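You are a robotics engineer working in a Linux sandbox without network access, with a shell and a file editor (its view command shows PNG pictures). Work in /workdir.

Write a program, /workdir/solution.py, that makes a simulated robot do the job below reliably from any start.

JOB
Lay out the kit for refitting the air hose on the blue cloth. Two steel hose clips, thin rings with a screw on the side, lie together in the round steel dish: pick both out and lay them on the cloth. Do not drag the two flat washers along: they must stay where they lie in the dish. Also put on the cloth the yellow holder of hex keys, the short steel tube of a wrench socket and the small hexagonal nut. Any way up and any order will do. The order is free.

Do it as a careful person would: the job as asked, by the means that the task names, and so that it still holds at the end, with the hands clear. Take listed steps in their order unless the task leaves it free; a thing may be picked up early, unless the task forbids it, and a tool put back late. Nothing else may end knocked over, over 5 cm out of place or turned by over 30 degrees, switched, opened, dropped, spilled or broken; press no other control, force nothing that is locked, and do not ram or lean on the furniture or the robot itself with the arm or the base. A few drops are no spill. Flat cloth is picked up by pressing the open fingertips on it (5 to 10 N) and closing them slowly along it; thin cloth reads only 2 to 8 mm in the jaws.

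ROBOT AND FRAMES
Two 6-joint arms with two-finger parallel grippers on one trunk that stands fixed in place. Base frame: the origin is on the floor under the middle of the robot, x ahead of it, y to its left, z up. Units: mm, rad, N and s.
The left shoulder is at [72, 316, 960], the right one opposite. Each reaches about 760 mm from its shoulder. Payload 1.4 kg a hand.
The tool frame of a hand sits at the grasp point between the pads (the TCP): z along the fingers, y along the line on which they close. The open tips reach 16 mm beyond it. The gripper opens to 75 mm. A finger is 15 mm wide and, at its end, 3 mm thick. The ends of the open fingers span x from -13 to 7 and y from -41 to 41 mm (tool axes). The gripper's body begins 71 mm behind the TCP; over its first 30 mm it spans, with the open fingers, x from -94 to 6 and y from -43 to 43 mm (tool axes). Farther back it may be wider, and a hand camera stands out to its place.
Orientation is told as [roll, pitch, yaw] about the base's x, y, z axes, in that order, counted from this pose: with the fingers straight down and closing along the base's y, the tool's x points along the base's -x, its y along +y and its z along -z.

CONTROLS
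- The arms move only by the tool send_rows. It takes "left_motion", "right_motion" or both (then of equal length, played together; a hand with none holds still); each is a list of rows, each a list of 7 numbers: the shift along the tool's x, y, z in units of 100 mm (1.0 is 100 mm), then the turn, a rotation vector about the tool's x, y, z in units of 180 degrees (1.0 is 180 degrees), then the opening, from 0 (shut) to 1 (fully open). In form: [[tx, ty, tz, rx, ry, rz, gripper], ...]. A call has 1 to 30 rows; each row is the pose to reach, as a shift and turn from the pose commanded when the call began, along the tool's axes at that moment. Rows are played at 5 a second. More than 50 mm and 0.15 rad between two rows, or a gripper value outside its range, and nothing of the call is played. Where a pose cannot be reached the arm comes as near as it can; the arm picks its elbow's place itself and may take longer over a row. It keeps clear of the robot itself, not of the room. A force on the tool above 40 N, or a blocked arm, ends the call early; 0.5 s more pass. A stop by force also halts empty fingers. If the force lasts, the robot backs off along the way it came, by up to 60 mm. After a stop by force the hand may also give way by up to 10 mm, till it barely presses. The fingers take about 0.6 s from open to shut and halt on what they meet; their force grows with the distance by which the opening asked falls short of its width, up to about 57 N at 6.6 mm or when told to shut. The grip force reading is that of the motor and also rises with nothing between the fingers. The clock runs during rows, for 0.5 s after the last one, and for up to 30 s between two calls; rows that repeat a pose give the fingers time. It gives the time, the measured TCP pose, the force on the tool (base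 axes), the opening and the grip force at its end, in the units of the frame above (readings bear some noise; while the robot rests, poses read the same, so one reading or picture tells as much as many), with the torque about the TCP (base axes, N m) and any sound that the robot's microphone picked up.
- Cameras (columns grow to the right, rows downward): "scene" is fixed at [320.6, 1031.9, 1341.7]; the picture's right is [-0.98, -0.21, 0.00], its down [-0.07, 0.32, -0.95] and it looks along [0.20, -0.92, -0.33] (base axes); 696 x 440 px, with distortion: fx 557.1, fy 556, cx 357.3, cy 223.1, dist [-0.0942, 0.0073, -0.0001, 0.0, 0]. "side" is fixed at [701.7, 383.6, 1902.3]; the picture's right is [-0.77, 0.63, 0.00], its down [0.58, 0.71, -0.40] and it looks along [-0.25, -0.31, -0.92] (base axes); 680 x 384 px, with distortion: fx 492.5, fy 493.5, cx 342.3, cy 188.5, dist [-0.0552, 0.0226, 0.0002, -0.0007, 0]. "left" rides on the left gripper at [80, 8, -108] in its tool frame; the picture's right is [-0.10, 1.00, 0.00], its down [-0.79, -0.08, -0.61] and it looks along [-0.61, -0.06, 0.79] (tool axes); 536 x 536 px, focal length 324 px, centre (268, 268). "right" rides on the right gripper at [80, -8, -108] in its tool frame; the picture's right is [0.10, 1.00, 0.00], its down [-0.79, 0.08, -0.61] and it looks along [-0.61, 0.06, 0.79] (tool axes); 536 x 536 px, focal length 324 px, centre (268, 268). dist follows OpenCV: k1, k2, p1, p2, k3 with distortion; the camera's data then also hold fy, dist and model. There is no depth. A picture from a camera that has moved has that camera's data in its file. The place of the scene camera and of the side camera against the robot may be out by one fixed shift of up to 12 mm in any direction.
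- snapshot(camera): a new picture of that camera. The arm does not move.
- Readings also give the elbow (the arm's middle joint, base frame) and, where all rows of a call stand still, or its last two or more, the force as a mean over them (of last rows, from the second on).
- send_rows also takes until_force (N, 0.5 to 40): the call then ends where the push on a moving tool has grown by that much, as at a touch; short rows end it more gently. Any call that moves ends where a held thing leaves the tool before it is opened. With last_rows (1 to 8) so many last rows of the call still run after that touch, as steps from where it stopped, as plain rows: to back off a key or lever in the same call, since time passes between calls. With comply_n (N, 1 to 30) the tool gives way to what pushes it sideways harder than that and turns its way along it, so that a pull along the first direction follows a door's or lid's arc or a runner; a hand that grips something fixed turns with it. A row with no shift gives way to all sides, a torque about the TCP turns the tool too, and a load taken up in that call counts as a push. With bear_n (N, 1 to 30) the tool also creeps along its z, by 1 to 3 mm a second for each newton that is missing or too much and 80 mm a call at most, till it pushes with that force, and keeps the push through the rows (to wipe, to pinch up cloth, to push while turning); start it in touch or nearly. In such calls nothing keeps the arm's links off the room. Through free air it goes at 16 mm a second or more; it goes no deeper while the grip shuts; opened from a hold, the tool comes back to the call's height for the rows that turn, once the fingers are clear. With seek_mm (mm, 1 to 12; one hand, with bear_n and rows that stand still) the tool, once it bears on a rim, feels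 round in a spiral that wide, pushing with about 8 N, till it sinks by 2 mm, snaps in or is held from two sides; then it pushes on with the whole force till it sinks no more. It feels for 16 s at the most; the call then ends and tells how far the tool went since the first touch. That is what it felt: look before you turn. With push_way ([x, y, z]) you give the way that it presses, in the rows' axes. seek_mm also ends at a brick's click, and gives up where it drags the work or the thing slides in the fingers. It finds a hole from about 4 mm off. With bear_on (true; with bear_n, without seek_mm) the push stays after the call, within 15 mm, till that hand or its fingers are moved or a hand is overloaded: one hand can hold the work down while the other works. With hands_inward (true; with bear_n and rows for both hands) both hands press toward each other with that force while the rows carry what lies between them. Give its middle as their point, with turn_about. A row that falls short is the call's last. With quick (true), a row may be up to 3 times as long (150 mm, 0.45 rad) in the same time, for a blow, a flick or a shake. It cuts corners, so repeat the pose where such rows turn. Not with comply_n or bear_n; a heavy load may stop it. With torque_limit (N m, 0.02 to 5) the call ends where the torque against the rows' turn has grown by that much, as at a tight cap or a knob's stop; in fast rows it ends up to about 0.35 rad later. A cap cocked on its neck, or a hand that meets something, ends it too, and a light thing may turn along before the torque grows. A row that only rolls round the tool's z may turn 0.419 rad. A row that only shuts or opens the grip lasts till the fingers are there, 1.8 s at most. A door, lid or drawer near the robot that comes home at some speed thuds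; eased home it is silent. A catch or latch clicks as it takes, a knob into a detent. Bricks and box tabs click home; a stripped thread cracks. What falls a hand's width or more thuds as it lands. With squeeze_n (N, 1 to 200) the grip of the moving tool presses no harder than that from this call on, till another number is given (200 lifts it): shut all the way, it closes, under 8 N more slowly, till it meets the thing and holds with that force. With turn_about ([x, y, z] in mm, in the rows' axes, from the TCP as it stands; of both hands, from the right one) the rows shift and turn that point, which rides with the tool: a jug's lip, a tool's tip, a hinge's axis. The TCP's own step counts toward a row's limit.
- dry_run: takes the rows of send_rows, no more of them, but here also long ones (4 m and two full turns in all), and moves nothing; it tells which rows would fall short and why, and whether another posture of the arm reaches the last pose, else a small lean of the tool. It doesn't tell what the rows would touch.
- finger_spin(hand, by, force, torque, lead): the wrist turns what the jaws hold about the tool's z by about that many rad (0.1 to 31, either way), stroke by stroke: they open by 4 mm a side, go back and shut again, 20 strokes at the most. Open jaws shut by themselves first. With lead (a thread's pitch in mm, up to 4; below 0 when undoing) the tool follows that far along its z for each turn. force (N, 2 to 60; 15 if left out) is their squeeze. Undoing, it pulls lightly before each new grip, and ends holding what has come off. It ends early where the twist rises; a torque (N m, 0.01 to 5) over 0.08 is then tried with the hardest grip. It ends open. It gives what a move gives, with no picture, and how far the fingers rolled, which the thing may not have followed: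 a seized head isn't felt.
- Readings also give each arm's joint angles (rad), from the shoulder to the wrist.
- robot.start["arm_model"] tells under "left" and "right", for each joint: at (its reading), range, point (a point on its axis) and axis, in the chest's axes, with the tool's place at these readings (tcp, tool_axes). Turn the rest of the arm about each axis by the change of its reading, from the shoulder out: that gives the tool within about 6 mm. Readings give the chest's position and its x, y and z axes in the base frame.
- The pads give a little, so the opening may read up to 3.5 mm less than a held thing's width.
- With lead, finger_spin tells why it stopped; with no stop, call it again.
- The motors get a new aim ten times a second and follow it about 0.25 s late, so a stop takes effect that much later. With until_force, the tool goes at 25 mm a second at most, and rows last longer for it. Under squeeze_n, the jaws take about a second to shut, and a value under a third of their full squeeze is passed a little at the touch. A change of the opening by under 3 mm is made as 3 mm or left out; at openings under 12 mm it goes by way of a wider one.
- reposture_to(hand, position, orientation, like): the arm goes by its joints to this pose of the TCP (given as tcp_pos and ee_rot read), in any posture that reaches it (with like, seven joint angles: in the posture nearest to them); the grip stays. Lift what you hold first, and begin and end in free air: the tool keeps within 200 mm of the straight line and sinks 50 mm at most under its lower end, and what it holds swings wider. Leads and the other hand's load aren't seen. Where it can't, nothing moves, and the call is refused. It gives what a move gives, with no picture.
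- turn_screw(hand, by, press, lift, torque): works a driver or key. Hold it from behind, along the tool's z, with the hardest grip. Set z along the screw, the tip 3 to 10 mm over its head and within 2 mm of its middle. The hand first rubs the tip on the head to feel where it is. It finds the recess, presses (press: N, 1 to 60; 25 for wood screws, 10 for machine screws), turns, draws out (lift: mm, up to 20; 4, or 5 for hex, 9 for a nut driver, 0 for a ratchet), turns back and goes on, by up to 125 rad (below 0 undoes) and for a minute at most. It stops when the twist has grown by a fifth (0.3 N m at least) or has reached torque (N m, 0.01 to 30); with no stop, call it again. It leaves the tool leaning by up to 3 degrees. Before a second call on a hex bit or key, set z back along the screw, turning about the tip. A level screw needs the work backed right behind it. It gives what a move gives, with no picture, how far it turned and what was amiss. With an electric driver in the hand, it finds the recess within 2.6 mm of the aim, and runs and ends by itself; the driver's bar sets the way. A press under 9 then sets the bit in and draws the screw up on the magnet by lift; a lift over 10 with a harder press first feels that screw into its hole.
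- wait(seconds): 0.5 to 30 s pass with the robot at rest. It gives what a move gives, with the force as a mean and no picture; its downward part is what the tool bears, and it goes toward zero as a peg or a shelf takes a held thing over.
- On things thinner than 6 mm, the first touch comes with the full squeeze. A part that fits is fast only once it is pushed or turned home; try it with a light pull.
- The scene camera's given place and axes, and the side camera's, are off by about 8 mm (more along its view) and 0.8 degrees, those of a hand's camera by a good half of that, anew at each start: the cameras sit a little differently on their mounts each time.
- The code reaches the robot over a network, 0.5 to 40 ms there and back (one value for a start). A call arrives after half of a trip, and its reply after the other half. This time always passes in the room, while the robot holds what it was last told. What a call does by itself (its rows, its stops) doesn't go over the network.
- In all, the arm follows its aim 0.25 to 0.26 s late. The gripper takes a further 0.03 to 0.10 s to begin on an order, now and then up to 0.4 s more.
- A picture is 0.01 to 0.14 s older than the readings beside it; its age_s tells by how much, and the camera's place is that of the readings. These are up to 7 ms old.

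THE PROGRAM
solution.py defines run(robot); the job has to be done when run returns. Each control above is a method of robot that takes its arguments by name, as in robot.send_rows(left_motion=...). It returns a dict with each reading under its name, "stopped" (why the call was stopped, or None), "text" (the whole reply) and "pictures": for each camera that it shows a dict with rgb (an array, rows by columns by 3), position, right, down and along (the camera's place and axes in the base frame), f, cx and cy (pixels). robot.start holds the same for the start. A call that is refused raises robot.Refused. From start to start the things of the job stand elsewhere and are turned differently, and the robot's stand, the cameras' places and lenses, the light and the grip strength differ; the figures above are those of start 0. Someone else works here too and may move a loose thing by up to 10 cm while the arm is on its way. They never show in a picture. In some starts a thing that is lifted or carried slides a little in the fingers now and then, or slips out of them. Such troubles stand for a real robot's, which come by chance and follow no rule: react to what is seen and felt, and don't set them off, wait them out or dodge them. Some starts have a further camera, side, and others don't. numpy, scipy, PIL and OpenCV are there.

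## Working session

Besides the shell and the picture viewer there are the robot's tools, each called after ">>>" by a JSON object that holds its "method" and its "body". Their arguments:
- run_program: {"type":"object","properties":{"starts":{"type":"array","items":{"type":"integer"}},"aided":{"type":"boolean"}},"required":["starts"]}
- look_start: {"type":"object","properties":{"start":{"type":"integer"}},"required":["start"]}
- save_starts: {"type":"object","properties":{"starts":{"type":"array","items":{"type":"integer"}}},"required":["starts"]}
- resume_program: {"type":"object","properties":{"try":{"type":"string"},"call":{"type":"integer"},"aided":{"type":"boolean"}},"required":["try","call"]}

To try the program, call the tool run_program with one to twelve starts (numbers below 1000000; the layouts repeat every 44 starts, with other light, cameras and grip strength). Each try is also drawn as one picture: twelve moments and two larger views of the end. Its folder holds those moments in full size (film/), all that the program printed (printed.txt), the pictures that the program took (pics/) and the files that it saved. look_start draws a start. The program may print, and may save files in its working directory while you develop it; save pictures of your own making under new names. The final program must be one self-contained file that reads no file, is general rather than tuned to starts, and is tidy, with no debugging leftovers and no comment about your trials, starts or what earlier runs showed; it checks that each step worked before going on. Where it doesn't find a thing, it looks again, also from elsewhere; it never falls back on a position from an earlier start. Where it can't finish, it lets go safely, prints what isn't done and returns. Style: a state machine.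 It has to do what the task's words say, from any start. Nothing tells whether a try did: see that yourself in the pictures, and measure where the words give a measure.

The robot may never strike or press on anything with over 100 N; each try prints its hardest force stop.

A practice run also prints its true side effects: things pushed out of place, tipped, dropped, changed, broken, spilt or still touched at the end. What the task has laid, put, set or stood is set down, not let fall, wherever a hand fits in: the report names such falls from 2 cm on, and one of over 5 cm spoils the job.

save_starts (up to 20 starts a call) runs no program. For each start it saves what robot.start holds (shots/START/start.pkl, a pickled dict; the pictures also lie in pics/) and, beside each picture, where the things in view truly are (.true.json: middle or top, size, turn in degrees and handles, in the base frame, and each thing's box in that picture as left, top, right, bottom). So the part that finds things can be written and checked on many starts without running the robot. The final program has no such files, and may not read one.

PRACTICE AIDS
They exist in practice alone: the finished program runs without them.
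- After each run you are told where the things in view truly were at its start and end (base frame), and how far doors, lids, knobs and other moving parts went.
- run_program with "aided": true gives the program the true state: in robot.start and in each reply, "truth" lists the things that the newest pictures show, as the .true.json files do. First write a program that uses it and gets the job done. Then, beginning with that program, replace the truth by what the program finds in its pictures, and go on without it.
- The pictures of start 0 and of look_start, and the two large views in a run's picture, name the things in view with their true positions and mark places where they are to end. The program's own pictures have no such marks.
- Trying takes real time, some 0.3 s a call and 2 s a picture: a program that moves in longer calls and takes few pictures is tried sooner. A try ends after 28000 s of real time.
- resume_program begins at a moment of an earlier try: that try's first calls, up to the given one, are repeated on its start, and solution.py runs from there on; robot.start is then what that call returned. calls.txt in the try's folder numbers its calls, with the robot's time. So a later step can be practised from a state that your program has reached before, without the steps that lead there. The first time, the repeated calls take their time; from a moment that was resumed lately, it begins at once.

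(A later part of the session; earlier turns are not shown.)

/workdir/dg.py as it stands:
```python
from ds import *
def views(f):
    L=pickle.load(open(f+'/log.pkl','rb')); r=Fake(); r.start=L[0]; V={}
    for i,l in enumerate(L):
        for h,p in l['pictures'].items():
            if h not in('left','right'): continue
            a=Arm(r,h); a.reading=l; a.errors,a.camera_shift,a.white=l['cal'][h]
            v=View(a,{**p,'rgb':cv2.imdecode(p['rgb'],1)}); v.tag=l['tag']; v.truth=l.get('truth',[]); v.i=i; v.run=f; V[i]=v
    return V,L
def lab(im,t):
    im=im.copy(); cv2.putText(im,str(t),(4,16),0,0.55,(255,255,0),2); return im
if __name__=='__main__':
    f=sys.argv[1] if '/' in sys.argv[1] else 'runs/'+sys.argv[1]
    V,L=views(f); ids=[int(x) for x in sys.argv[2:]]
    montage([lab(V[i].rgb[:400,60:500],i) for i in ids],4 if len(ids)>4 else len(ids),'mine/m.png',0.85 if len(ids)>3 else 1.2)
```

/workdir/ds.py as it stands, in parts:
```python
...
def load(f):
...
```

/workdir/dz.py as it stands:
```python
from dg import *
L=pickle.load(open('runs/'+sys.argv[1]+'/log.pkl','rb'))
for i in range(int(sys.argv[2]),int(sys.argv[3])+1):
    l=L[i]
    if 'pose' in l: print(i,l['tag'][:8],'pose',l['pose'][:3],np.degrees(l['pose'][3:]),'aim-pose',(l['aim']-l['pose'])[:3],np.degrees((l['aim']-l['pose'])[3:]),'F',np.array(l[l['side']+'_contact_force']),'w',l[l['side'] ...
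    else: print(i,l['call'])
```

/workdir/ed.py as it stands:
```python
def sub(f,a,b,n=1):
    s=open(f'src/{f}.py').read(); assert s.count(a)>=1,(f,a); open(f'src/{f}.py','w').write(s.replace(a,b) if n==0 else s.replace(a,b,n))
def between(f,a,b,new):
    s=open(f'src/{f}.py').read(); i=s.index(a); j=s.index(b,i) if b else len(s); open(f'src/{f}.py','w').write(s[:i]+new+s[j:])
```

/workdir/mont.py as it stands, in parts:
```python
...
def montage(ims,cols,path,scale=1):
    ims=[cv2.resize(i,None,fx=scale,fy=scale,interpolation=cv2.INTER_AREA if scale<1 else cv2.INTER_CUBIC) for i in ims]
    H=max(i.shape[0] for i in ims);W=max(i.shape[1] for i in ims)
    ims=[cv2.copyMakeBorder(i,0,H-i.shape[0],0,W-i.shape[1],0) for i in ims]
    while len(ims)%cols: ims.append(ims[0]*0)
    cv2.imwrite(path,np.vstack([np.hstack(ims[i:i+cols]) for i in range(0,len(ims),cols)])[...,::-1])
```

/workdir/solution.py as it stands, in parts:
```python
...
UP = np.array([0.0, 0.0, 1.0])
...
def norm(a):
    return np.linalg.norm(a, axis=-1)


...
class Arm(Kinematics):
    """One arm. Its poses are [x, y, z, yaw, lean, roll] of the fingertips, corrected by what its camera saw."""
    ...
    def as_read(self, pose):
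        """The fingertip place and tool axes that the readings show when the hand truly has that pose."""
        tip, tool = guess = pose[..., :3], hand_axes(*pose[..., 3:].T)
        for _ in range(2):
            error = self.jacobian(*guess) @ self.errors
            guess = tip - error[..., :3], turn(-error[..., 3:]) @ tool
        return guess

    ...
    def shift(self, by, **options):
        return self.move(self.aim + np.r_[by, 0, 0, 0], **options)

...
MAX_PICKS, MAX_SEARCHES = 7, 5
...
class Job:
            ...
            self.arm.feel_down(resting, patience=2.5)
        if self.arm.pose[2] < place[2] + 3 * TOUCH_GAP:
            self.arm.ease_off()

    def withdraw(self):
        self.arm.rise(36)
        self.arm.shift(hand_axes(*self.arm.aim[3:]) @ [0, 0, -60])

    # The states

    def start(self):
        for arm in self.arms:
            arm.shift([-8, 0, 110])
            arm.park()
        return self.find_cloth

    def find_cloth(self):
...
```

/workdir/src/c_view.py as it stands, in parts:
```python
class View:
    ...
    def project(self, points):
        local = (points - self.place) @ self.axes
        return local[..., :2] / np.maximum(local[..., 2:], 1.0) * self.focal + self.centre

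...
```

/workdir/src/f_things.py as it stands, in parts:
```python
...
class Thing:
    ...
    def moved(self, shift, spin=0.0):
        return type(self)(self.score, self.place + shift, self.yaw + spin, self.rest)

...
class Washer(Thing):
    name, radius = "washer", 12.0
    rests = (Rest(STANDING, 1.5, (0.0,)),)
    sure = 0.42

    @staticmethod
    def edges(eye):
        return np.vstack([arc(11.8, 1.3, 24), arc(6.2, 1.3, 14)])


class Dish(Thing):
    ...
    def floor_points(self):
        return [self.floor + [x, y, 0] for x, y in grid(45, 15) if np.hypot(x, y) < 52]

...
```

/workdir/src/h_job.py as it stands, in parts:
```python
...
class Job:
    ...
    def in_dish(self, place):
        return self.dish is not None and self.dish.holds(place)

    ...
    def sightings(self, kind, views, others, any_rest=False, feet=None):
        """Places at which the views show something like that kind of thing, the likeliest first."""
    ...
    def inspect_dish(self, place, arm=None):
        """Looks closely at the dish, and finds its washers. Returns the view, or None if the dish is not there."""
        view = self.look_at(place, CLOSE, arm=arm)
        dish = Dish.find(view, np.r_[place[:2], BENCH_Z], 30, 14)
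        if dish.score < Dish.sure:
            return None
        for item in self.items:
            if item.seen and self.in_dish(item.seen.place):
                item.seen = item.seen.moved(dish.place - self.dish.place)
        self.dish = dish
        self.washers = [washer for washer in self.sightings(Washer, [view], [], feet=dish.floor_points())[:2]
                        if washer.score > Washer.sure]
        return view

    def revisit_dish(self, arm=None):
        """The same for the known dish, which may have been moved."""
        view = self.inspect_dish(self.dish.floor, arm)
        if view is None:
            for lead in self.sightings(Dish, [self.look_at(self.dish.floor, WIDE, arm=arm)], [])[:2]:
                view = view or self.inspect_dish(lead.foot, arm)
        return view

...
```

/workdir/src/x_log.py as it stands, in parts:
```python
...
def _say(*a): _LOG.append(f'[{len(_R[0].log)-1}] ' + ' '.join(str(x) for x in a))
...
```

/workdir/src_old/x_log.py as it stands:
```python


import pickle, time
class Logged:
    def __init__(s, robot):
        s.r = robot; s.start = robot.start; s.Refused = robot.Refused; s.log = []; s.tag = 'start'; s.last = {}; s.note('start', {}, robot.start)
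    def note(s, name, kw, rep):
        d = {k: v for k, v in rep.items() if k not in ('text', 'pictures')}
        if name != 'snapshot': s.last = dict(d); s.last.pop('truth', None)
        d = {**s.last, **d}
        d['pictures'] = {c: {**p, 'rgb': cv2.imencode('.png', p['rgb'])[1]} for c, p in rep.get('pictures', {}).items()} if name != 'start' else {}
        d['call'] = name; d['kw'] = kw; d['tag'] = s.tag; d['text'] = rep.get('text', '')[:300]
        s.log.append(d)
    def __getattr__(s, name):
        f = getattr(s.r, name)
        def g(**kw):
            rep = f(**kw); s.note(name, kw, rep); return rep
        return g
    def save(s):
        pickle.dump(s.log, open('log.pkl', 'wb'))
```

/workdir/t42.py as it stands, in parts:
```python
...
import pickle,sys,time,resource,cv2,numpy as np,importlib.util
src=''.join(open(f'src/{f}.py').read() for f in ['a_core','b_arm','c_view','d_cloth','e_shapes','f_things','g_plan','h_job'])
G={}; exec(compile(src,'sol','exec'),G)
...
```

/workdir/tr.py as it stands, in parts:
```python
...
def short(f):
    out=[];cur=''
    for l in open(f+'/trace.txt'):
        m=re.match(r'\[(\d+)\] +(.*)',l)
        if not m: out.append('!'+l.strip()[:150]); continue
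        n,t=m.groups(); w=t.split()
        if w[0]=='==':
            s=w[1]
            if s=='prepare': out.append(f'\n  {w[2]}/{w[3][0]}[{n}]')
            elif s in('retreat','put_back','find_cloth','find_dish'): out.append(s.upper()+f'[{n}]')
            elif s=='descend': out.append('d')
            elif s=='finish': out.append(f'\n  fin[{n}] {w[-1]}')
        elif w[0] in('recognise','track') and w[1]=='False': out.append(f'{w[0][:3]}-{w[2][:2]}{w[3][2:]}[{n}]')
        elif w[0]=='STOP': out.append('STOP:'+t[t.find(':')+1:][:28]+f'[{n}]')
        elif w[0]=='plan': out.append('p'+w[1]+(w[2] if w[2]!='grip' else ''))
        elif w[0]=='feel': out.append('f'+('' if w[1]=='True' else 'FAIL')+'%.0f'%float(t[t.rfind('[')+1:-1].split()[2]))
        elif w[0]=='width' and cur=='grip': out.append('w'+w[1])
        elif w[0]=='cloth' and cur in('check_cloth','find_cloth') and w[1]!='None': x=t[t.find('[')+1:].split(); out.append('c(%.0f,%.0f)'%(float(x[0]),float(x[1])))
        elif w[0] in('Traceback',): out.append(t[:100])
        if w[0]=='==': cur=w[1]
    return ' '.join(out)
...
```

```bash
cd /workdir; python3 tr.py '015_*'; python3 t43.py '015_*'; grep -h 'plan.*out' runs/015_start{29,9}/trace.txt | cut -c1-150
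```

```text
015_start15 FIND_CLOTH[4] c(605,-202) FIND_DISH[38] 
  Holder/r[53] p2.5out d f2 w35.7 f1 c(608,-202) 
  Clip/r[98] p10.1out d f-0 w1.4 f2 c(610,-203) 
  Clip/r[144] p8.2out d f4 d f-5 d f-1 w0.7 f-2 c(609,-200) 
  Socket/r[226] p2.4out d f-1 w16.1 f0 c(609,-203) 
  Nut/r[273] p4.2out d f-4 w15.0 f2 c(610,-203) 
  fin[322] t=351.4
015_start16 FIND_CLOTH[4] c(606,-150) FIND_DISH[38] 
  Holder/r[55] p7.0out d f3 w35.8 f0 c(606,-150) 
  Clip/r[92] p13.2out d f0 w3.6 f-0 c(607,-151) 
  Clip/r[138] p9.6out d f-1 w3.0 f1 c(607,-150) 
  Socket/r[184] p0.9out d f0 w16.1 f3 c(608,-152) 
  Nut/r[228] p6.1out d f-2 w15.2 f0 c(607,-149) 
  fin[277] t=326.9
015_start29 FIND_CLOTH[4] c(606,-199) FIND_DISH[38] 
  Holder/r[53] p6.3out d f3 w35.8 STOP: the held thing left the too[75] PUT_BACK[75] c(606,-198) 
  Holder/r[82] p6.0out d f5 w35.6 f0 c(606,-199) 
  Clip/r[118] p10.0out d f0 w2.8 f8 c(608,-202) 
  Clip/r[154] p8.4out d f-1 w2.8 STOP: the held thing left the too[177] PUT_BACK[177] c(608,-200) rec-Cl.02[184] rec-Cl.19[190] rec-Cl.20[192] rec-Cl.10[200] rec-Cl.04[231] rec-Cl.07[234] rec-Cl0.10[236] rec-Cl.18[267] rec-Cl.14[269] rec-Cl.01[271] rec-Cl.20[300] rec-Cl.11[302] rec-Cl.15[304] 
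  Socket/r[304] p2.4out d f-3 w16.2 f-0 c(608,-201) 
  Nut/r[355] p4.5out d f-6 d f-0 w15.1 f-0 c(608,-201) 
  fin[424] t=529.8
015_start32 FIND_CLOTH[4] c(601,-207) FIND_DISH[38] 
  Holder/r[53] p7.4out d f5 w35.8 f-0 c(573,-216) 
  Clip/r[94] p9.0out d f0 w2.7 f3 c(601,-209) 
  Clip/r[140] p6.4out d f2 w0.8 f3 c(602,-208) 
  Socket/r[184] p4.1out d f-1 w16.0 f-1 c(603,-209) 
  Nut/r[235] p6.0out d f-3 d f-0 w15.3 f2 c(604,-210) 
  fin[299] t=347.9
015_start6 FIND_CLOTH[4] c(602,108) FIND_DISH[38] 
  Holder/r[53] p10.4RELAY d f1 w35.6 f-5 c(602,108) 
  Holder/l[106] p2.5out d f1 w35.6 f3 c(602,108) 
  Clip/l[148] p7.6out d f0 d f0 w3.4 f2 c(602,107) 
  Clip/l[213] p5.0out d f-3 w3.4 f2 c(603,108) 
  Socket/l[261] p6.4out d f0 w18.2 f1 c(604,109) 
  Nut/l[308] p7.7out d f-2 w15.1 f2 c(604,108) 
  fin[353] t=410.9
015_start9 FIND_CLOTH[4] c(601,-207) FIND_DISH[38] 
  Holder/r[51] p3.0out d f3 w36.3 f-0 c(602,-207) 
  Clip/r[92] p8.8out d f-1 w4.1 f-1 c(601,-210) 
  Clip/r[140] p7.7out d f-1 w3.3 f-1 c(603,-210) 
  Socket/r[187] p1.7out d f-2 w18.1 f-1 c(604,-209) 
  Nut/r[234] p6.7out d f-3 w15.2 f-1 c(604,-209) 
  fin[284] t=328.6
015_start15 c1 y20 spin 2 w0/0,0/0 | c0 y20 spin 2 w0/0,0/0
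015_start16 c1 y30 spin -7 w0/0,0/0 | c0 y20 spin -1 w0/0,0/0
015_start29 c1 y20 spin 5 w0/0,0/0 | c0 y20 spin -75 w0/0,0/0
015_start32 c1 y20 spin 7 w0/0,0/0 | c0 y10 spin -8 w0/0,0/0
015_start6 c1 y20 spin 17 w0/0,0/0 | c0 y0 spin 1 w0/0,0/0
015_start9 c1 y20 spin 4 w0/0,0/0 | c0 y-0 spin -18 w0/0,4/-2
[55]    plan 6.3  out [0. 0. 0.] grip [0. 0. 0.] [266.1  29.   18. ] spot [ 591.7 -251.1  882.     5.3   29.     0. ]
[84]    plan 6.0  out [0. 0. 0.] grip [0. 0. 0.] [273.1  29.   18. ] spot [ 592.1 -250.3  882.     5.4   29.     0. ]
[120]    plan 10.0  out [0.  2.5 0. ] grip [-6.5 20.4  0. ] [20. 41.  0.] spot [ 569.1 -132.3  882.    33.3   41.     0. ]
[156]    plan 8.4  out [1.3 2.2 0. ] grip [-5.3 20.1  0. ] [20. 38.  0.] spot [ 634.8 -169.   882.    12.9   38.     0. ]
[306]    plan 2.4  out [0. 0. 0.] grip [0. 0. 0.] [20. 20.  0.] spot [ 527.6 -198.   882.    12.3   20.     0. ]
[357]    plan 4.5  out [0. 0. 0.] grip [0. 0. 0.] [62.5 23.   0. ] spot [ 521.9 -139.2  882.   -10.8   23.     0. ]
[53]    plan 3.0  out [0. 0. 0.] grip [0. 0. 0.] [ 52.1  26.  -10. ] spot [ 585.5 -258.6  882.     4.5   26.     0. ]
[94]    plan 8.8  out [0.  2.5 0. ] grip [-6.5 20.4  0. ] [20. 38.  0.] spot [ 555.6 -141.1  882.    17.8   38.     0. ]
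[142]    plan 7.7  out [-2.2 -1.3  0. ] grip [-2.2 17.9  0. ] [ 0. 38.  0.] spot [ 626.8 -157.1  882.    14.2   38.     0. ]
[189]    plan 1.7  out [ 0. -0.  0.] grip [0. 0. 0.] [20. 20.  0.] spot [ 533.6 -215.   882.   -49.8   20.     0. ]
[236]    plan 6.7  out [-0. -0.  0.] grip [0. 0. 0.] [32.5 23.   0. ] spot [ 517.4 -136.   882.   -25.3   23.     0. ]
```

```bash
cd /workdir; sed -i "s/+(w\[2\] if w\[2\]!='grip' else '')/+(w[2] if w[2].isupper() else '')/" tr.py; grep -E '^\[(17[4-9]|18[0-9]|19[0-2])\]' runs/015_start29/trace.txt | cut -c1-200; python3 dz.py 015_start29 173 178 | cut -c1-220; python3 - <<'E'
import sys; sys.path.insert(0,'/workdir')
from dg import *
V,L=views('runs/015_start29')
print([(t['name'],{k:v for k,v in t.items() if k not in('name','box')}) for t in L[190]['truth'] if 'clip' in t['name']])
def crop(i,p,r=60):
    v=V[i]; c=v.project(np.array(p,float)).astype(int); im=v.rgb[max(c[1]-r,0):c[1]+r,max(c[0]-r,0):c[0]+r]; return lab(cv2.resize(im,(420,420),interpolation=cv2.INTER_CUBIC),i)
ids=[i for i in V if 180<=i<=200]
print(ids)
montage([crop(i,[565,-22,905],95) for i in (184,190,194,196,231,max(V))if i in V],3,'mine/m.png',1.0)
E
```

```text
[175]    width 2.8 pose [553.9   0.4 900.1  20.2  39.7   0.2] stopped None
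[175] == lift Clip right t=227.1
[176]    width 2.8 pose [556.4  -2.7 920.4  20.4  39.9   0.3] stopped None
[176] == carry Clip right t=229.0
[177]    STOP stopped in row 8 (right hand): the held thing left the tool; the commanded pose is now the measured one
[177]    width 0.0 pose [579.3 -57.8 942.7  17.9  38.5  -0. ] stopped stopped in row 8 (right hand): the held thing left the tool; the commanded pose is now the measured one
[177] == put_back Clip right t=231.3
[177] == let_go Clip right t=231.3
[180] == check_cloth Clip right t=236.3
[182]    recognise True Holder s0.33 [ 597.  -253.2  882. ] y3
[182]    recognise True Clip s0.61 [ 578.5 -153.9  882. ] y200
[182]    cloth [ 608.2 -200.3    0.1] [25, 30, -83, -193]
[182] == choose Clip right t=238.0
[182] == search Clip right t=238.0
[184]    recognise False Clip s0.02 [600.5 -67.5 880. ] y0
[184] == choose Clip right t=239.9
[184] == search Clip right t=239.9
[186]    sightings Clip s0.29 [619.4  11.9 880. ] y0
[188]    sightings Washer s0.48 [512.4  -8.8 900.4] y0; Washer s0.41 [590.7   1.6 900.4] y0
[188]    dish True Dish s0.43 [552.2   2.3 886.4] y0
[188]    sightings Clip s0.19 [591.3 -12.5 900.4] y0
[188] == search Clip right t=243.2
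[190]    sightings Washer s0.52 [512.4  -8.7 900.4] y0; Washer s0.44 [591.    1.7 900.4] y0
[190]    dish True Dish s0.52 [552.9   2.4 886.4] y0
[190]    recognise False Clip s0.19 [590.3 -12.6 900.4] y0
[190] == choose Clip right t=244.4
[190] == search Clip right t=244.4
[192]    recognise False Clip s0.20 [618.2   8.5 880. ] y0
[192] == choose Clip right t=245.9
[192] == search Clip right t=245.9
173 descend pose [554.    0.4 900.1] [20.2 39.7  0.2] aim-pose [-6.9  5.7  6.2] [-0.2 -1.8 -0.3] F [-0.5 -0.4  1. ] w 17.1 
174 grip pose [554.    0.3 900.1] [20.2 39.7  0.2] aim-pose [-6.9  5.9  6.2] [-0.2 -1.8 -0.2] F [-1.8 -0.8  1.3] w 3.6 
175 grip pose [553.9   0.4 900.1] [20.2 39.7  0.2] aim-pose [-6.8  5.8  6.2] [-0.2 -1.8 -0.2] F [-0.1  0.1  1.6] w 2.8 
176 lift pose [556.4  -2.7 920.4] [20.4 39.9  0.3] aim-pose [-0.5  6.5 13.9] [-0.1 -0.3 -0.1] F [-4.1 -2.4 -1.4] w 2.8 
177 carry pose [579.3 -57.8 942.7] [17.9 38.5 -0. ] aim-pose [0. 0. 0.] [0. 0. 0.] F [5.1 3.4 1.3] w 0.0 stopped in row 8 (right hand): the held thing left the tool; the commanded pose is now the measured one
178 let_go pose [578.4 -56.4 942.7] [18.2 38.4  0.1] aim-pose [ 0.9 -1.5  0. ] [-0.2  0.1 -0.1] F [1.6 0.5 0.4] w 17.1 
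[('hose clip', {'centre': [574.0, -37.0, 913.0], 'size': [42.0, 49.0, 12.0], 'yaw': -165.0, 'tilt': 91, 'foot_top_z': [883.0, 942.0]}), ('hose clip', {'centre': [568.0, -155.0, 887.0], 'size': [42.0, 49.0, 12.0], 'yaw': -72.0, 'tilt': 0, 'foot_top_z': [881.0, 893.0]})]
[182, 184, 186, 188, 190, 192, 194, 196, 198, 200]Traceback (most recent call last):
  File "<stdin>", line 9, in <module>
  File "<stdin>", line 6, in crop
cv2.error: OpenCV(4.12.0) /io/opencv/modules/imgproc/src/resize.cpp:4208: error: (-215:Assertion failed) !ssize.empty() in function 'resize'
```

View /workdir/mine/m.png

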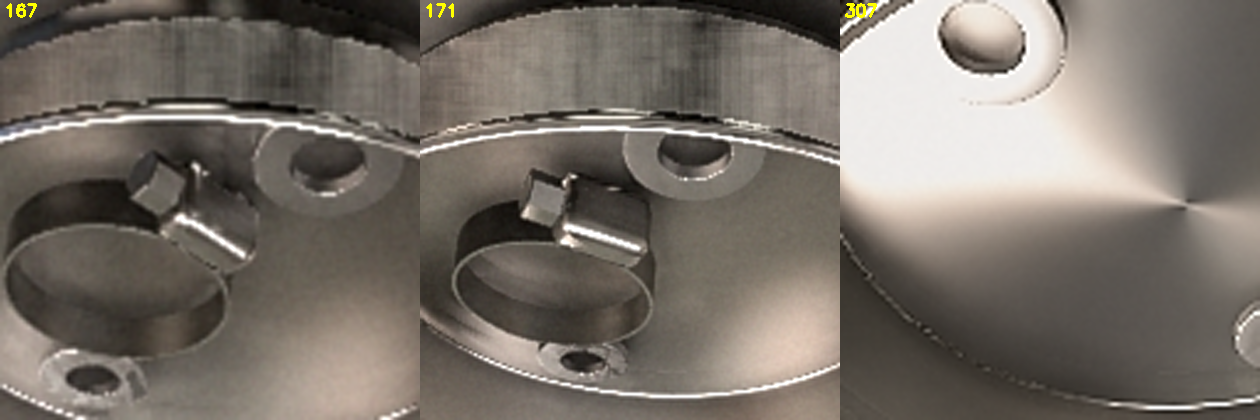

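```bash
cd /workdir; cat >> dg.py <<'E'
def crop(v,p,r=60,size=420):
    c=v.project(np.array(p,float)); M=np.array([[size/2/r,0,size/2-c[0]*size/2/r],[0,size/2/r,size/2-c[1]*size/2/r]])
    return lab(cv2.warpAffine(v.rgb,M,(size,size),flags=cv2.INTER_CUBIC),v.i)
E
python3 - <<'E'
import sys; sys.path.insert(0,'/workdir')
from dg import *
V,L=views('runs/015_start29')
montage([crop(V[i],[565,-22,905],95) for i in (184,188,194,196,198,max(V))],3,'mine/m.png',1.0)
E
```

```text
(no output)
```

View /workdir/mine/m.png

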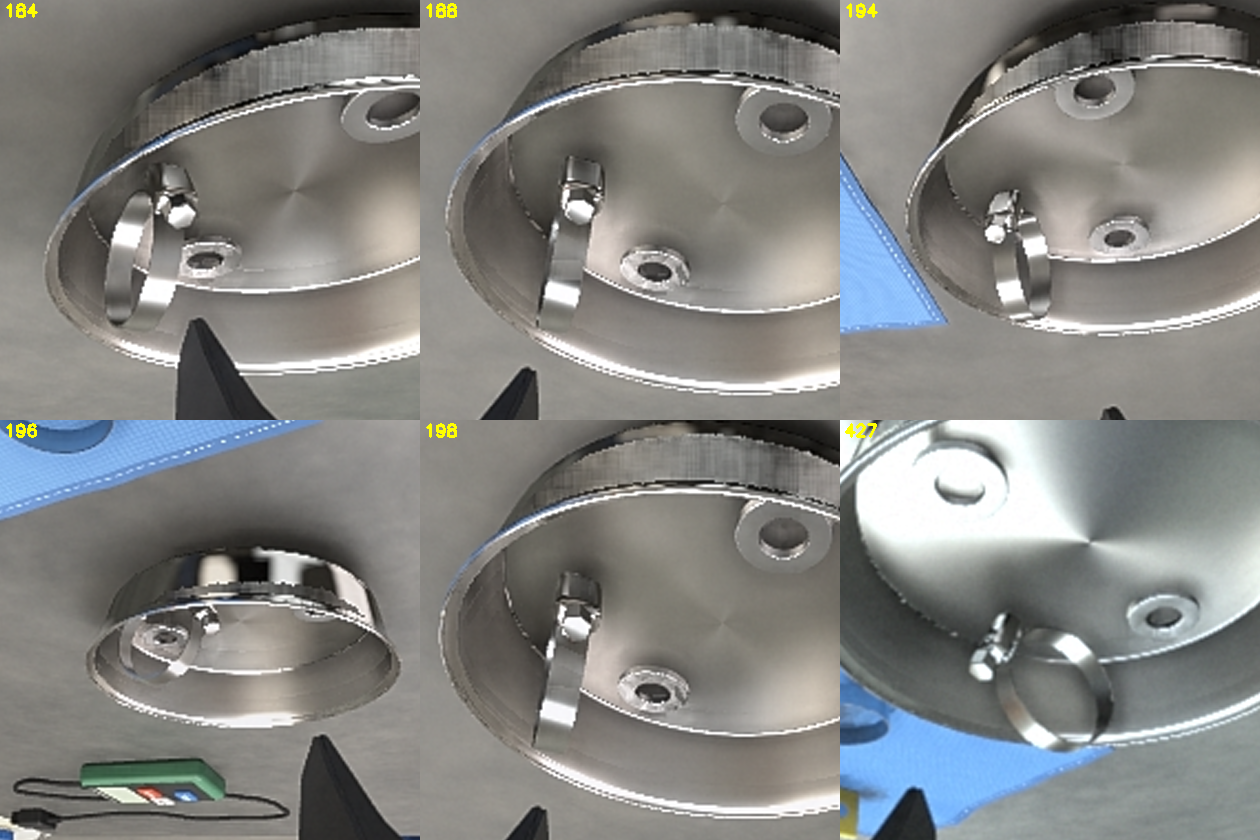

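```bash
cd /workdir; cat > src/x_drop.py <<'E'

KIT = (Clip, Clip); MAX_PICKS = 8; MAX_SEARCHES = SEARCHES
_move = Arm.move; _drops = [0]
def _dropping(self, *path, **k):
    job = _R[0].job
    if _R[0].tag == 'carry' and len(path) > 5 and _drops[0] < DROPS:
        _drops[0] += 1
        rng = np.random.default_rng(int(abs(job.held_at[0]) * 1e4))
        r = np.array([norm((p - job.held_at + np.r_[job.target.place, 0, 0, 0])[:2] - job.dish.place[:2]) for p in path])
        ok = [i for i in range(1, len(path) - 1) if 22 < r[i] < 85]
        if ok:
            n = rng.choice(ok); _say('   DROP at r', r[n])
            poses = [self.as_read(p) for p in path[:n + 1]]
            _move(self, *path[:n + 1], step=15, rest=0)
            self.opening = 15.0; _move(self, path[n + 1], rest=0); self.shift(UP * 25); self.opening = 0.0; self.shift(UP * 1); return False
    return _move(self, *path, **k)
Arm.move = _dropping
E
cat > build.py <<'E'
import sys,re
s=''.join(open(f'src/{f}.py').read() for f in ['a_core','b_arm','c_view','d_cloth','e_shapes','f_things','g_plan','h_job'])
if 'final' not in sys.argv:
    st=re.findall(r'    def (\w+)\(self\):',s[s.index('    # The states'):])
    s+='\nSTATES = %r\n'%[x for x in st if x!='holding']+open('src/x_log.py').read()
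if 'drop' in sys.argv: s+='DROPS, SEARCHES = %s, %s\n'%tuple(sys.argv[2:4])+open('src/x_drop.py').read()
open('solution.py','w').write(s); compile(s,'solution.py','exec'); print(len(s.splitlines()),'lines')
E
grep -E '^\[(13[8-9]|14[0-2])\]' runs/015_start9/trace.txt | cut -c1-200;  grep -E '^\[(15[4-6])\]' runs/015_start29/trace.txt | cut -c1-200; grep -E 'sightings Washer' runs/015_start9/trace.txt | cut -c1-120; tail -4 runs/015_start9/trace.txt | cut -c1-200
```

```text
[138]    recognise True Holder s0.53 [ 595.3 -259.5  882. ] y6
[138]    cloth [ 601.4 -209.6    0.1] [31, -110, -58, -66]
[138] == choose Clip right t=178.5
[138] == search Clip right t=178.5
[140]    recognise True Clip s0.56 [ 560.9 -156.6  882. ] y190
[140] == choose Clip right t=180.0
[140] == prepare Clip right t=180.0
[142]    sightings Washer s0.42 [590.2  -5.5 898.4] y0; Washer s0.41 [510.3 -15.4 898.4] y0
[142]    dish True Dish s0.48 [551.4  -4.8 884.4] y0
[142]    recognise True Clip s0.41 [554.1 -25.4 898.4] y180
[142]    plan 7.7  out [-2.2 -1.3  0. ] grip [-2.2 17.9  0. ] [ 0. 38.  0.] spot [ 626.8 -157.1  882.    14.2   38.     0. ]
[142] == approach Clip right t=182.4
[154]    recognise True Clip s0.59 [ 577.6 -151.9  882. ] y200
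[154] == choose Clip right t=207.6
[154] == prepare Clip right t=207.6
[156]    sightings Washer s0.36 [513.4  -8.9 900.1] y0; Washer s0.35 [591.8   1.4 900.1] y0
[156]    dish True Dish s0.57 [553.5   2.1 886.1] y0
[156]    recognise True Clip s0.40 [555.5 -19.3 900.1] y180
[156]    plan 8.4  out [1.3 2.2 0. ] grip [-5.3 20.1  0. ] [20. 38.  0.] spot [ 634.8 -169.   882.    12.9   38.     0. ]
[156] == approach Clip right t=210.0
[40]    sightings Washer s0.56 [511.3 -10.1 894. ] y0; Washer s0.53 [590.9  -1.6 894. ] y0; Washer s0.29 [559.4  18.  89
[45]    sightings Washer s0.46 [510.6 -14.2 897.9] y0; Washer s0.39 [589.7  -5.1 897.9] y0; Washer s0.25 [567.4 -11.8 89
[47]    sightings Washer s0.50 [515.  -12.9 894. ] y0; Washer s0.41 [596.4  -4.7 894. ] y0; Washer s0.25 [579.3  30.9 89
[94]    sightings Washer s0.47 [510.  -15.6 898.1] y0; Washer s0.39 [590.2  -5.9 898.1] y0
[142]    sightings Washer s0.42 [590.2  -5.5 898.4] y0; Washer s0.41 [510.3 -15.4 898.4] y0
[287]    sightings Washer s0.51 [589.4  -4.  894. ] y0
[284] == finish Nut right t=328.6
[287]    sightings Washer s0.51 [589.4  -4.  894. ] y0
[287]    dish True Dish s0.62 [549.7  -2.3 880. ] y0
[288] cpu 29.10027824
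```

```bash
cd /workdir; python3 - <<'E'
from ed import *
between('h_job','''        for item in self.items:
            if item.seen and self.in_dish(item.seen.place):
                item.seen = item.seen.moved(dish.place - self.dish.place)''','    def revisit_dish','''        for item in self.items:
            if item.seen and self.in_dish(item.seen.place):
                item.seen = item.seen.moved(dish.place - self.dish.place)
        known = [washer.moved(dish.place - self.dish.place) for washer in self.washers]
        found = [washer for washer in self.sightings(Washer, [view], [], feet=dish.floor_points())[:2] if washer.score > washer.sure]
        self.dish, self.washers = dish, max(found, known, key=len)
        return view

''')
sub('f_things','    sure = 0.42\n','    sure = 0.36\n')
E
python3 build.py drop 6 1
```

```text
1397 lines
```

>>> {"method": "run_program", "body": {"starts": [18,20,23,27,28,31], "aided": true}}

```text
start 18: the program ran to its end; ended at 204 s after 171 calls; force stops 0; side effects: none; picture: runs/016_start18/film.png
truly, at the start (base frame, mm): hose clip middle [550.0, -20.0, 900.0], turned -90.0 degrees; shop cloth middle [600.0, -200.0, 881.0], its own corners [[491.0, -112.0, 881.0], [513.0, -309.0, 881.0], [710.0, -289.0, 883.0], [689.0, -90.0, 881.0]], 100% lying open; hose clip middle [550.0, 22.0, 900.0], turned -90.0 degrees; nut middle [345.0, -70.0, 884.0], turned 45.0 degrees; socket middle [472.0, -155.0, 894.0], turned 50.0 degrees; hex key set middle [418.0, -407.0, 894.0], turned -36.0 degrees; washer middle [590.0, 0.0, 895.0], turned -90.0 degrees; washer middle [510.0, -10.0, 895.0], turned -90.0 degrees; steel parts dish middle [550.0, 0.0, 901.0], turned -90.0 degrees; data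 key middle [681.0, 300.0, 907.0], slid to -0.0 (shut 0.0, open 2.0); erase key middle [711.0, 283.0, 907.0], slid to -0.0 (shut 0.0, open 2.0); read key middle [711.0, 317.0, 907.0], slid to -0.0 (shut 0.0, open 2.0); fault code reader middle [723.0, 300.0, 891.0], turned -90.0 degrees
truly, at the end (base frame, mm): hose clip middle [560.0, -55.0, 913.0], turned -120.0 degrees; shop cloth middle [593.0, -197.0, 882.0], its own corners [[490.0, -143.0, 887.0], [497.0, -294.0, 882.0], [697.0, -286.0, 883.0], [678.0, -87.0, 881.0]], 91% lying open; hose clip middle [547.0, -160.0, 890.0], turned 155.0 degrees; nut middle [345.0, -70.0, 884.0], turned 45.0 degrees; socket middle [467.0, -156.0, 894.0], turned 44.0 degrees; hex key set middle [418.0, -407.0, 894.0], turned -36.0 degrees; washer middle [590.0, 0.0, 895.0], turned -90.0 degrees; washer middle [510.0, -10.0, 895.0], turned -90.0 degrees; cross-head screwdriver middle [642.0, -568.0, 893.0], turned -82.0 degrees
truly, parts that move: data key slides from 0 (shut) to 2 (open) mm: -0 at the start, -0 to -0 on the way, -0 at the end; erase key slides from 0 (shut) to 2 (open) mm: -0 at the start, -0 to -0 on the way, -0 at the end; read key slides from 0 (shut) to 2 (open) mm: -0 at the start, -0 to -0 on the way, -0 at the end
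Not done: a hose clip was not found.

start 20: the program ran to its end; ended at 157 s after 132 calls; force stops 0; side effects: none; picture: runs/016_start20/film.png
truly, at the start (base frame, mm): hose clip middle [550.0, -20.0, 900.0], turned -90.0 degrees; shop cloth middle [600.0, -200.0, 881.0], its own corners [[491.0, -112.0, 881.0], [513.0, -309.0, 881.0], [710.0, -289.0, 883.0], [689.0, -90.0, 881.0]], 100% lying open; hose clip middle [550.0, 22.0, 900.0], turned -90.0 degrees; nut middle [396.0, -25.0, 884.0], turned 30.0 degrees; socket middle [431.0, -169.0, 894.0], turned 105.0 degrees; hex key set middle [456.0, -433.0, 894.0], turned 28.0 degrees; washer middle [590.0, 0.0, 895.0], turned -90.0 degrees; washer middle [510.0, -10.0, 895.0], turned -90.0 degrees; steel parts dish middle [550.0, 0.0, 901.0], turned -90.0 degrees; data key middle [681.0, 300.0, 907.0], slid to -0.0 (shut 0.0, open 2.0); erase key middle [711.0, 283.0, 907.0], slid to -0.0 (shut 0.0, open 2.0); read key middle [711.0, 317.0, 907.0], slid to -0.0 (shut 0.0, open 2.0); fault code reader middle [723.0, 300.0, 891.0], turned -90.0 degrees
truly, at the end (base frame, mm): hose clip middle [550.0, -19.0, 900.0], turned -90.0 degrees; shop cloth middle [600.0, -200.0, 881.0], its own corners [[491.0, -112.0, 881.0], [513.0, -309.0, 881.0], [710.0, -289.0, 883.0], [689.0, -90.0, 881.0]], 100% lying open; hose clip middle [547.0, -50.0, 913.0], turned 170.0 degrees; nut middle [396.0, -25.0, 884.0], turned 30.0 degrees; socket middle [431.0, -169.0, 894.0], turned 105.0 degrees; hex key set middle [456.0, -433.0, 894.0], turned 28.0 degrees; washer middle [590.0, 0.0, 895.0], turned -90.0 degrees; washer middle [510.0, -10.0, 895.0], turned -90.0 degrees; cross-head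 screwdriver middle [642.0, -568.0, 893.0], turned -82.0 degrees
truly, parts that move: data key slides from 0 (shut) to 2 (open) mm: -0 at the start, -0 to -0 on the way, -0 at the end; erase key slides from 0 (shut) to 2 (open) mm: -0 at the start, -0 to -0 on the way, -0 at the end; read key slides from 0 (shut) to 2 (open) mm: -0 at the start, -0 to -0 on the way, -0 at the end
Not done: a hose clip was not found.
Not done: a hose clip was not found.

start 23: the program ran to its end; ended at 371 s after 329 calls; force stops 0; side effects: none; picture: runs/016_start23/film.png
truly, at the start (base frame, mm): hose clip middle [550.0, -20.0, 900.0], turned -90.0 degrees; shop cloth middle [600.0, -200.0, 881.0], its own corners [[491.0, -112.0, 881.0], [513.0, -309.0, 881.0], [710.0, -289.0, 883.0], [689.0, -90.0, 881.0]], 100% lying open; hose clip middle [550.0, 22.0, 900.0], turned -90.0 degrees; nut middle [478.0, -134.0, 884.0], turned 58.0 degrees; socket middle [363.0, -169.0, 894.0], turned 0.0 degrees; hex key set middle [514.0, -368.0, 894.0], turned 159.0 degrees; washer middle [590.0, 0.0, 895.0], turned -90.0 degrees; washer middle [510.0, -10.0, 895.0], turned -90.0 degrees; steel parts dish middle [550.0, 0.0, 901.0], turned -90.0 degrees; data key middle [681.0, 300.0, 907.0], slid to -0.0 (shut 0.0, open 2.0); erase key middle [711.0, 283.0, 907.0], slid to -0.0 (shut 0.0, open 2.0); read key middle [711.0, 317.0, 907.0], slid to -0.0 (shut 0.0, open 2.0); fault code reader middle [723.0, 300.0, 891.0], turned -90.0 degrees
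truly, at the end (base frame, mm): hose clip middle [597.0, -152.0, 885.0], turned 109.0 degrees; shop cloth middle [606.0, -198.0, 881.0], its own corners [[500.0, -107.0, 881.0], [516.0, -305.0, 881.0], [714.0, -289.0, 883.0], [698.0, -91.0, 881.0]], 100% lying open; hose clip middle [531.0, -140.0, 885.0], turned 3.0 degrees; nut middle [478.0, -134.0, 884.0], turned 58.0 degrees; socket middle [363.0, -169.0, 894.0], turned 0.0 degrees; hex key set middle [514.0, -368.0, 894.0], turned 159.0 degrees; washer middle [590.0, 0.0, 895.0], turned -90.0 degrees; washer middle [510.0, -10.0, 895.0], turned -90.0 degrees; cross-head screwdriver middle [642.0, -568.0, 893.0], turned -82.0 degrees
truly, parts that move: data key slides from 0 (shut) to 2 (open) mm: -0 at the start, -0 to -0 on the way, -0 at the end; erase key slides from 0 (shut) to 2 (open) mm: -0 at the start, -0 to -0 on the way, -0 at the end; read key slides from 0 (shut) to 2 (open) mm: -0 at the start, -0 to -0 on the way, -0 at the end

start 27: the program ran to its end; ended at 208 s after 180 calls; force stops 0; side effects: hose clip was let fall 4 cm into its place; picture: runs/016_start27/film.png
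truly, at the start (base frame, mm): hose clip middle [550.0, -20.0, 900.0], turned -90.0 degrees; shop cloth middle [600.0, -200.0, 881.0], its own corners [[491.0, -112.0, 881.0], [513.0, -309.0, 881.0], [710.0, -289.0, 883.0], [689.0, -90.0, 881.0]], 100% lying open; hose clip middle [550.0, 22.0, 900.0], turned -90.0 degrees; nut middle [412.0, 93.0, 884.0], turned 58.0 degrees; socket middle [386.0, -83.0, 894.0], turned -57.0 degrees; hex key set middle [461.0, -471.0, 894.0], turned -91.0 degrees; washer middle [590.0, 0.0, 895.0], turned -90.0 degrees; washer middle [510.0, -10.0, 895.0], turned -90.0 degrees; steel parts dish middle [550.0, 0.0, 901.0], turned -90.0 degrees
truly, at the end (base frame, mm): hose clip middle [551.0, -49.0, 907.0], turned -63.0 degrees; shop cloth middle [600.0, -200.0, 881.0], its own corners [[491.0, -112.0, 881.0], [513.0, -309.0, 881.0], [710.0, -289.0, 883.0], [689.0, -90.0, 881.0]], 100% lying open; hose clip middle [519.0, -24.0, 901.0], turned 17.0 degrees; nut middle [412.0, 93.0, 884.0], turned 58.0 degrees; socket middle [386.0, -83.0, 894.0], turned -57.0 degrees; hex key set middle [461.0, -471.0, 894.0], turned -91.0 degrees; washer middle [586.0, -1.0, 895.0], turned -84.0 degrees; washer middle [511.0, -11.0, 895.0], turned -89.0 degrees; cross-head screwdriver middle [642.0, -568.0, 893.0], turned -82.0 degrees
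truly, parts that move: data key slides from 0 (shut) to 2 (open) mm: -0 at the start, -0 to -0 on the way, -0 at the end; erase key slides from 0 (shut) to 2 (open) mm: -0 at the start, -0 to -0 on the way, -0 at the end; read key slides from 0 (shut) to 2 (open) mm: -0 at the start, -0 to -0 on the way, -0 at the end
Not done: a washer is not seen where it lay in the dish.
Not done: a hose clip was not found.
Not done: a hose clip was not found.

start 28: the program ran to its end; ended at 183 s after 141 calls; force stops 0; side effects: hose clip was let fall 4 cm into its place; picture: runs/016_start28/film.png
truly, at the start (base frame, mm): hose clip middle [550.0, -20.0, 900.0], turned -90.0 degrees; shop cloth middle [600.0, -200.0, 881.0], its own corners [[491.0, -112.0, 881.0], [513.0, -309.0, 881.0], [710.0, -289.0, 883.0], [689.0, -90.0, 881.0]], 100% lying open; hose clip middle [550.0, 22.0, 900.0], turned -90.0 degrees; nut middle [368.0, -102.0, 884.0], turned 172.0 degrees; socket middle [347.0, -161.0, 894.0], turned 15.0 degrees; hex key set middle [489.0, -472.0, 894.0], turned -56.0 degrees; washer middle [590.0, 0.0, 895.0], turned -90.0 degrees; washer middle [510.0, -10.0, 895.0], turned -90.0 degrees; steel parts dish middle [550.0, 0.0, 901.0], turned -90.0 degrees; data key middle [681.0, 300.0, 907.0], slid to -0.0 (shut 0.0, open 2.0); erase key middle [711.0, 283.0, 907.0], slid to -0.0 (shut 0.0, open 2.0); read key middle [711.0, 317.0, 907.0], slid to -0.0 (shut 0.0, open 2.0); fault code reader middle [723.0, 300.0, 891.0], turned -90.0 degrees
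truly, at the end (base frame, mm): hose clip middle [558.0, -25.0, 900.0], turned -47.0 degrees; shop cloth middle [600.0, -200.0, 881.0], its own corners [[491.0, -112.0, 881.0], [513.0, -309.0, 881.0], [710.0, -289.0, 883.0], [689.0, -90.0, 881.0]], 100% lying open; hose clip middle [563.0, -60.0, 919.0], turned -169.0 degrees; nut middle [368.0, -102.0, 884.0], turned 172.0 degrees; socket middle [347.0, -161.0, 894.0], turned 15.0 degrees; hex key set middle [489.0, -472.0, 894.0], turned -56.0 degrees; washer middle [590.0, 0.0, 895.0], turned -90.0 degrees; washer middle [510.0, -10.0, 895.0], turned -90.0 degrees; cross-head screwdriver middle [642.0, -568.0, 893.0], turned -82.0 degrees
truly, parts that move: data key slides from 0 (shut) to 2 (open) mm: -0 at the start, -0 to -0 on the way, -0 at the end; erase key slides from 0 (shut) to 2 (open) mm: -0 at the start, -0 to -0 on the way, -0 at the end; read key slides from 0 (shut) to 2 (open) mm: -0 at the start, -0 to -0 on the way, -0 at the end
Not done: a hose clip was not found.
Not done: a hose clip was not found.

start 31: the program ran to its end; ended at 174 s after 147 calls; force stops 0; side effects: hose clip was dropped, not set down; hose clip was let fall 6 cm into its place; picture: runs/016_start31/film.png
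truly, at the start (base frame, mm): hose clip middle [550.0, -20.0, 900.0], turned -90.0 degrees; shop cloth middle [600.0, -200.0, 881.0], its own corners [[491.0, -112.0, 881.0], [513.0, -309.0, 881.0], [710.0, -289.0, 883.0], [689.0, -90.0, 881.0]], 100% lying open; hose clip middle [550.0, 22.0, 900.0], turned -90.0 degrees; nut middle [397.0, 42.0, 884.0], turned 124.0 degrees; socket middle [476.0, -225.0, 894.0], turned 35.0 degrees; hex key set middle [502.0, -433.0, 894.0], turned 95.0 degrees; washer middle [590.0, 0.0, 895.0], turned -90.0 degrees; washer middle [510.0, -10.0, 895.0], turned -90.0 degrees; steel parts dish middle [550.0, 0.0, 901.0], turned -90.0 degrees; fault code reader middle [723.0, 300.0, 891.0], turned -90.0 degrees
truly, at the end (base frame, mm): hose clip middle [551.0, -25.0, 900.0], turned -100.0 degrees; shop cloth middle [600.0, -200.0, 881.0], its own corners [[491.0, -112.0, 881.0], [513.0, -309.0, 881.0], [710.0, -289.0, 883.0], [689.0, -90.0, 881.0]], 100% lying open; hose clip middle [556.0, -49.0, 913.0], turned -171.0 degrees; nut middle [397.0, 42.0, 884.0], turned 124.0 degrees; socket middle [476.0, -225.0, 894.0], turned 35.0 degrees; hex key set middle [502.0, -433.0, 894.0], turned 95.0 degrees; washer middle [590.0, 0.0, 895.0], turned -90.0 degrees; washer middle [505.0, -10.0, 895.0], turned -91.0 degrees; cross-head screwdriver middle [642.0, -568.0, 893.0], turned -82.0 degrees
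truly, parts that move: read key slides from 0 (shut) to 2 (open) mm: -0 at the start, -0 to -0 on the way, -0 at the end; data key slides from 0 (shut) to 2 (open) mm: -0 at the start, -0 to -0 on the way, -0 at the end; erase key slides from 0 (shut) to 2 (open) mm: -0 at the start, -0 to -0 on the way, -0 at the end
Not done: a hose clip was not found.
Not done: a hose clip was not found.
```

```bash
cd /workdir; cat > t44.py <<'E'
import pickle,glob,sys,numpy as np
# clip poses (relative to the dish) after each mishap
for f in sorted(sum([glob.glob('runs/'+a+'/log.pkl') for a in sys.argv[1:]],[])):
    L=pickle.load(open(f,'rb')); out=[]; pend=False; dish=None; last=None
    for i,l in enumerate(L):
        T=l.get('truth',[]); C=[t for t in T if t['name']=='hose clip']; D=[t for t in T if 'dish' in t['name']]
        if D: dish=np.array(D[0]['centre'])*[1,1,0]
        if l['call']=='snapshot' and len(C)==2 and l['tag'] in('check_cloth','search','finish'):
            s=' '.join('(%d,%d,%d t%d y%d)'%(*(t['centre']-dish),t['tilt'],t['yaw']) for t in C)
            if s!=last: out.append(f'[{i}]'+s); last=s
    print(f[5:-8],'\n   '.join(out[1:]))
E
python3 t44.py '016_*'; python3 tr.py '016_*' | cut -c1-200; grep -h DROP runs/016_*/trace.txt | tr '\n' ' ' | sed 's/ *DROP at r//g; s/\.[0-9]*//g'
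```

```text
016_start18 [78](0,-20,900 t0 y-90) (-48,-147,888 t2 y175)
   [129](0,-20,900 t0 y-90) (-3,-160,890 t7 y155)
   [161](10,-55,913 t59 y-120) (-3,-160,890 t7 y155)
016_start20 [108](0,-19,900 t0 y-90) (-3,-50,913 t91 y170)
016_start23 [77](0,-20,900 t0 y-90) (-27,-144,885 t175 y5)
   [115](3,-32,900 t0 y-94) (-27,-144,885 t175 y5)
   [147](12,-38,900 t0 y-77) (-27,-144,885 t175 y5)
   [184](8,-38,900 t0 y-94) (-27,-144,885 t175 y5)
   [225](11,-34,900 t0 y-87) (-27,-144,885 t175 y5)
   [262](3,-17,899 t175 y120) (-27,-144,885 t175 y5)
   [323](47,-152,885 t175 y109) (-19,-140,885 t175 y3)
016_start27 [90](3,-16,900 t0 y-93) (-15,-15,905 t165 y137)
   [129](2,-30,903 t6 y-110) (-19,-28,913 t91 y74)
   [166](4,-44,907 t23 y-63) (-28,-19,901 t3 y17)
016_start28 [77](1,-20,900 t0 y-101) (-15,-32,907 t165 y156)
   [117](8,-25,900 t0 y-47) (13,-60,919 t69 y-169)
016_start31 [95](0,-20,900 t0 y-90) (6,-48,913 t91 y-173)
   [133](1,-25,900 t0 y-100) (6,-49,913 t91 y-171)
016_start18 FIND_CLOTH[4] c(603,-205) FIND_DISH[38] rec-Cl.48[42] 
  Clip/r[49] p9.2 d f2 w2.8 PUT_BACK[73] c(603,-206) rec-Cl.00[80] 
  Clip/r[86] p0.3 d f-2 w3.7 f1 c(603,-206) 
  Clip/r[131] p6.1 d f-0 w2.8 PUT_BACK[156] c(603,-206) rec-Cl.04[163] 
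  fin[167] t=190.9
016_start20 FIND_CLOTH[4] c(596,-204) FIND_DISH[38] 
  Clip/r[45] p8.9 d f5 d f2 d f2 w0.9 PUT_BACK[103] c(597,-205) rec-Cl.01[110] rec-Cl.09[116] 
  Clip/r[116] p5.0 tra-Cl.16[120] RETREAT[120] rec-Cl.08[124] 
  fin[128] t=143.3
016_start23 FIND_CLOTH[4] c(606,-204) FIND_DISH[38] 
  Clip/r[45] p9.7 d f-1 w2.5 PUT_BACK[72] c(606,-205) rec-Cl.01[79] 
  Clip/r[85] p6.4 d f-1 w3.1 PUT_BACK[110] c(606,-206) 
  Clip/r[117] p5.1 d f-3 w3.6 PUT_BACK[142] c(607,-206) rec-Cl.22[149] 
  Clip/r[155] p6.3 d f-2 w3.4 PUT_BACK[179] c(607,-206) rec-Cl.30[186] 
  Clip/r[192] p7.4 d f-1 w3.4 PUT_BACK[220] c(606,-206) rec-Cl.13[227] 
  Clip/r[233] p8.2 d f-0 w3.6 PUT_BACK[257] c(606,-206) rec-Cl.01[264] 
  Clip/r[270] p5.8 d f-2 w3.6 f0 c(613,-204) 
  fin[325] t=357.8
016_start27 FIND_CLOTH[4] c(612,-206) FIND_DISH[38] 
  Clip/r[45] p10.0 d f2 d f0 w0.7 PUT_BACK[85] c(611,-206) rec-Cl.01[92] 
  Clip/r[96] p6.5 d f-1 w2.7 PUT_BACK[124] c(611,-207) 
  Clip/r[131] p5.2 d f-2 w3.4 PUT_BACK[161] c(611,-207) rec-Cl.19[168] rec-Cl.15[174] rec-Cl.16[176] 
  fin[176] t=194.5
016_start28 FIND_CLOTH[4] c(604,-203) FIND_DISH[38] 
  Clip/r[45] p5.4 d f-1 w3.1 PUT_BACK[72] c(602,-204) rec-Cl.00[79] rec-Cl0.02[86] 
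  Clip/r[87] p7.1 d f0 w2.7 PUT_BACK[112] c(604,-203) 
  fin[137] t=169.7
016_start31 FIND_CLOTH[4] c(604,-202) FIND_DISH[38] 
  Clip/r[45] p10.1 d f1 d f0 w3.0 PUT_BACK[90] c(604,-202) rec-Cl.01[97] 
  Clip/r[101] p5.1 d f-2 w3.4 PUT_BACK[128] c(604,-203) rec-Cl.16[135] rec-Cl.29[141] rec-Cl.18[143] 
  fin[143] t=161.0
[69] 80 [152] 67 [99] 66 [68] 80 [106] 31 [138] 59 [175] 59 [216] 51 [253] 71 [81] 69 [120] 35 [157] 40 [68] 64 [108] 50 [86] 58 [124] 27 
```

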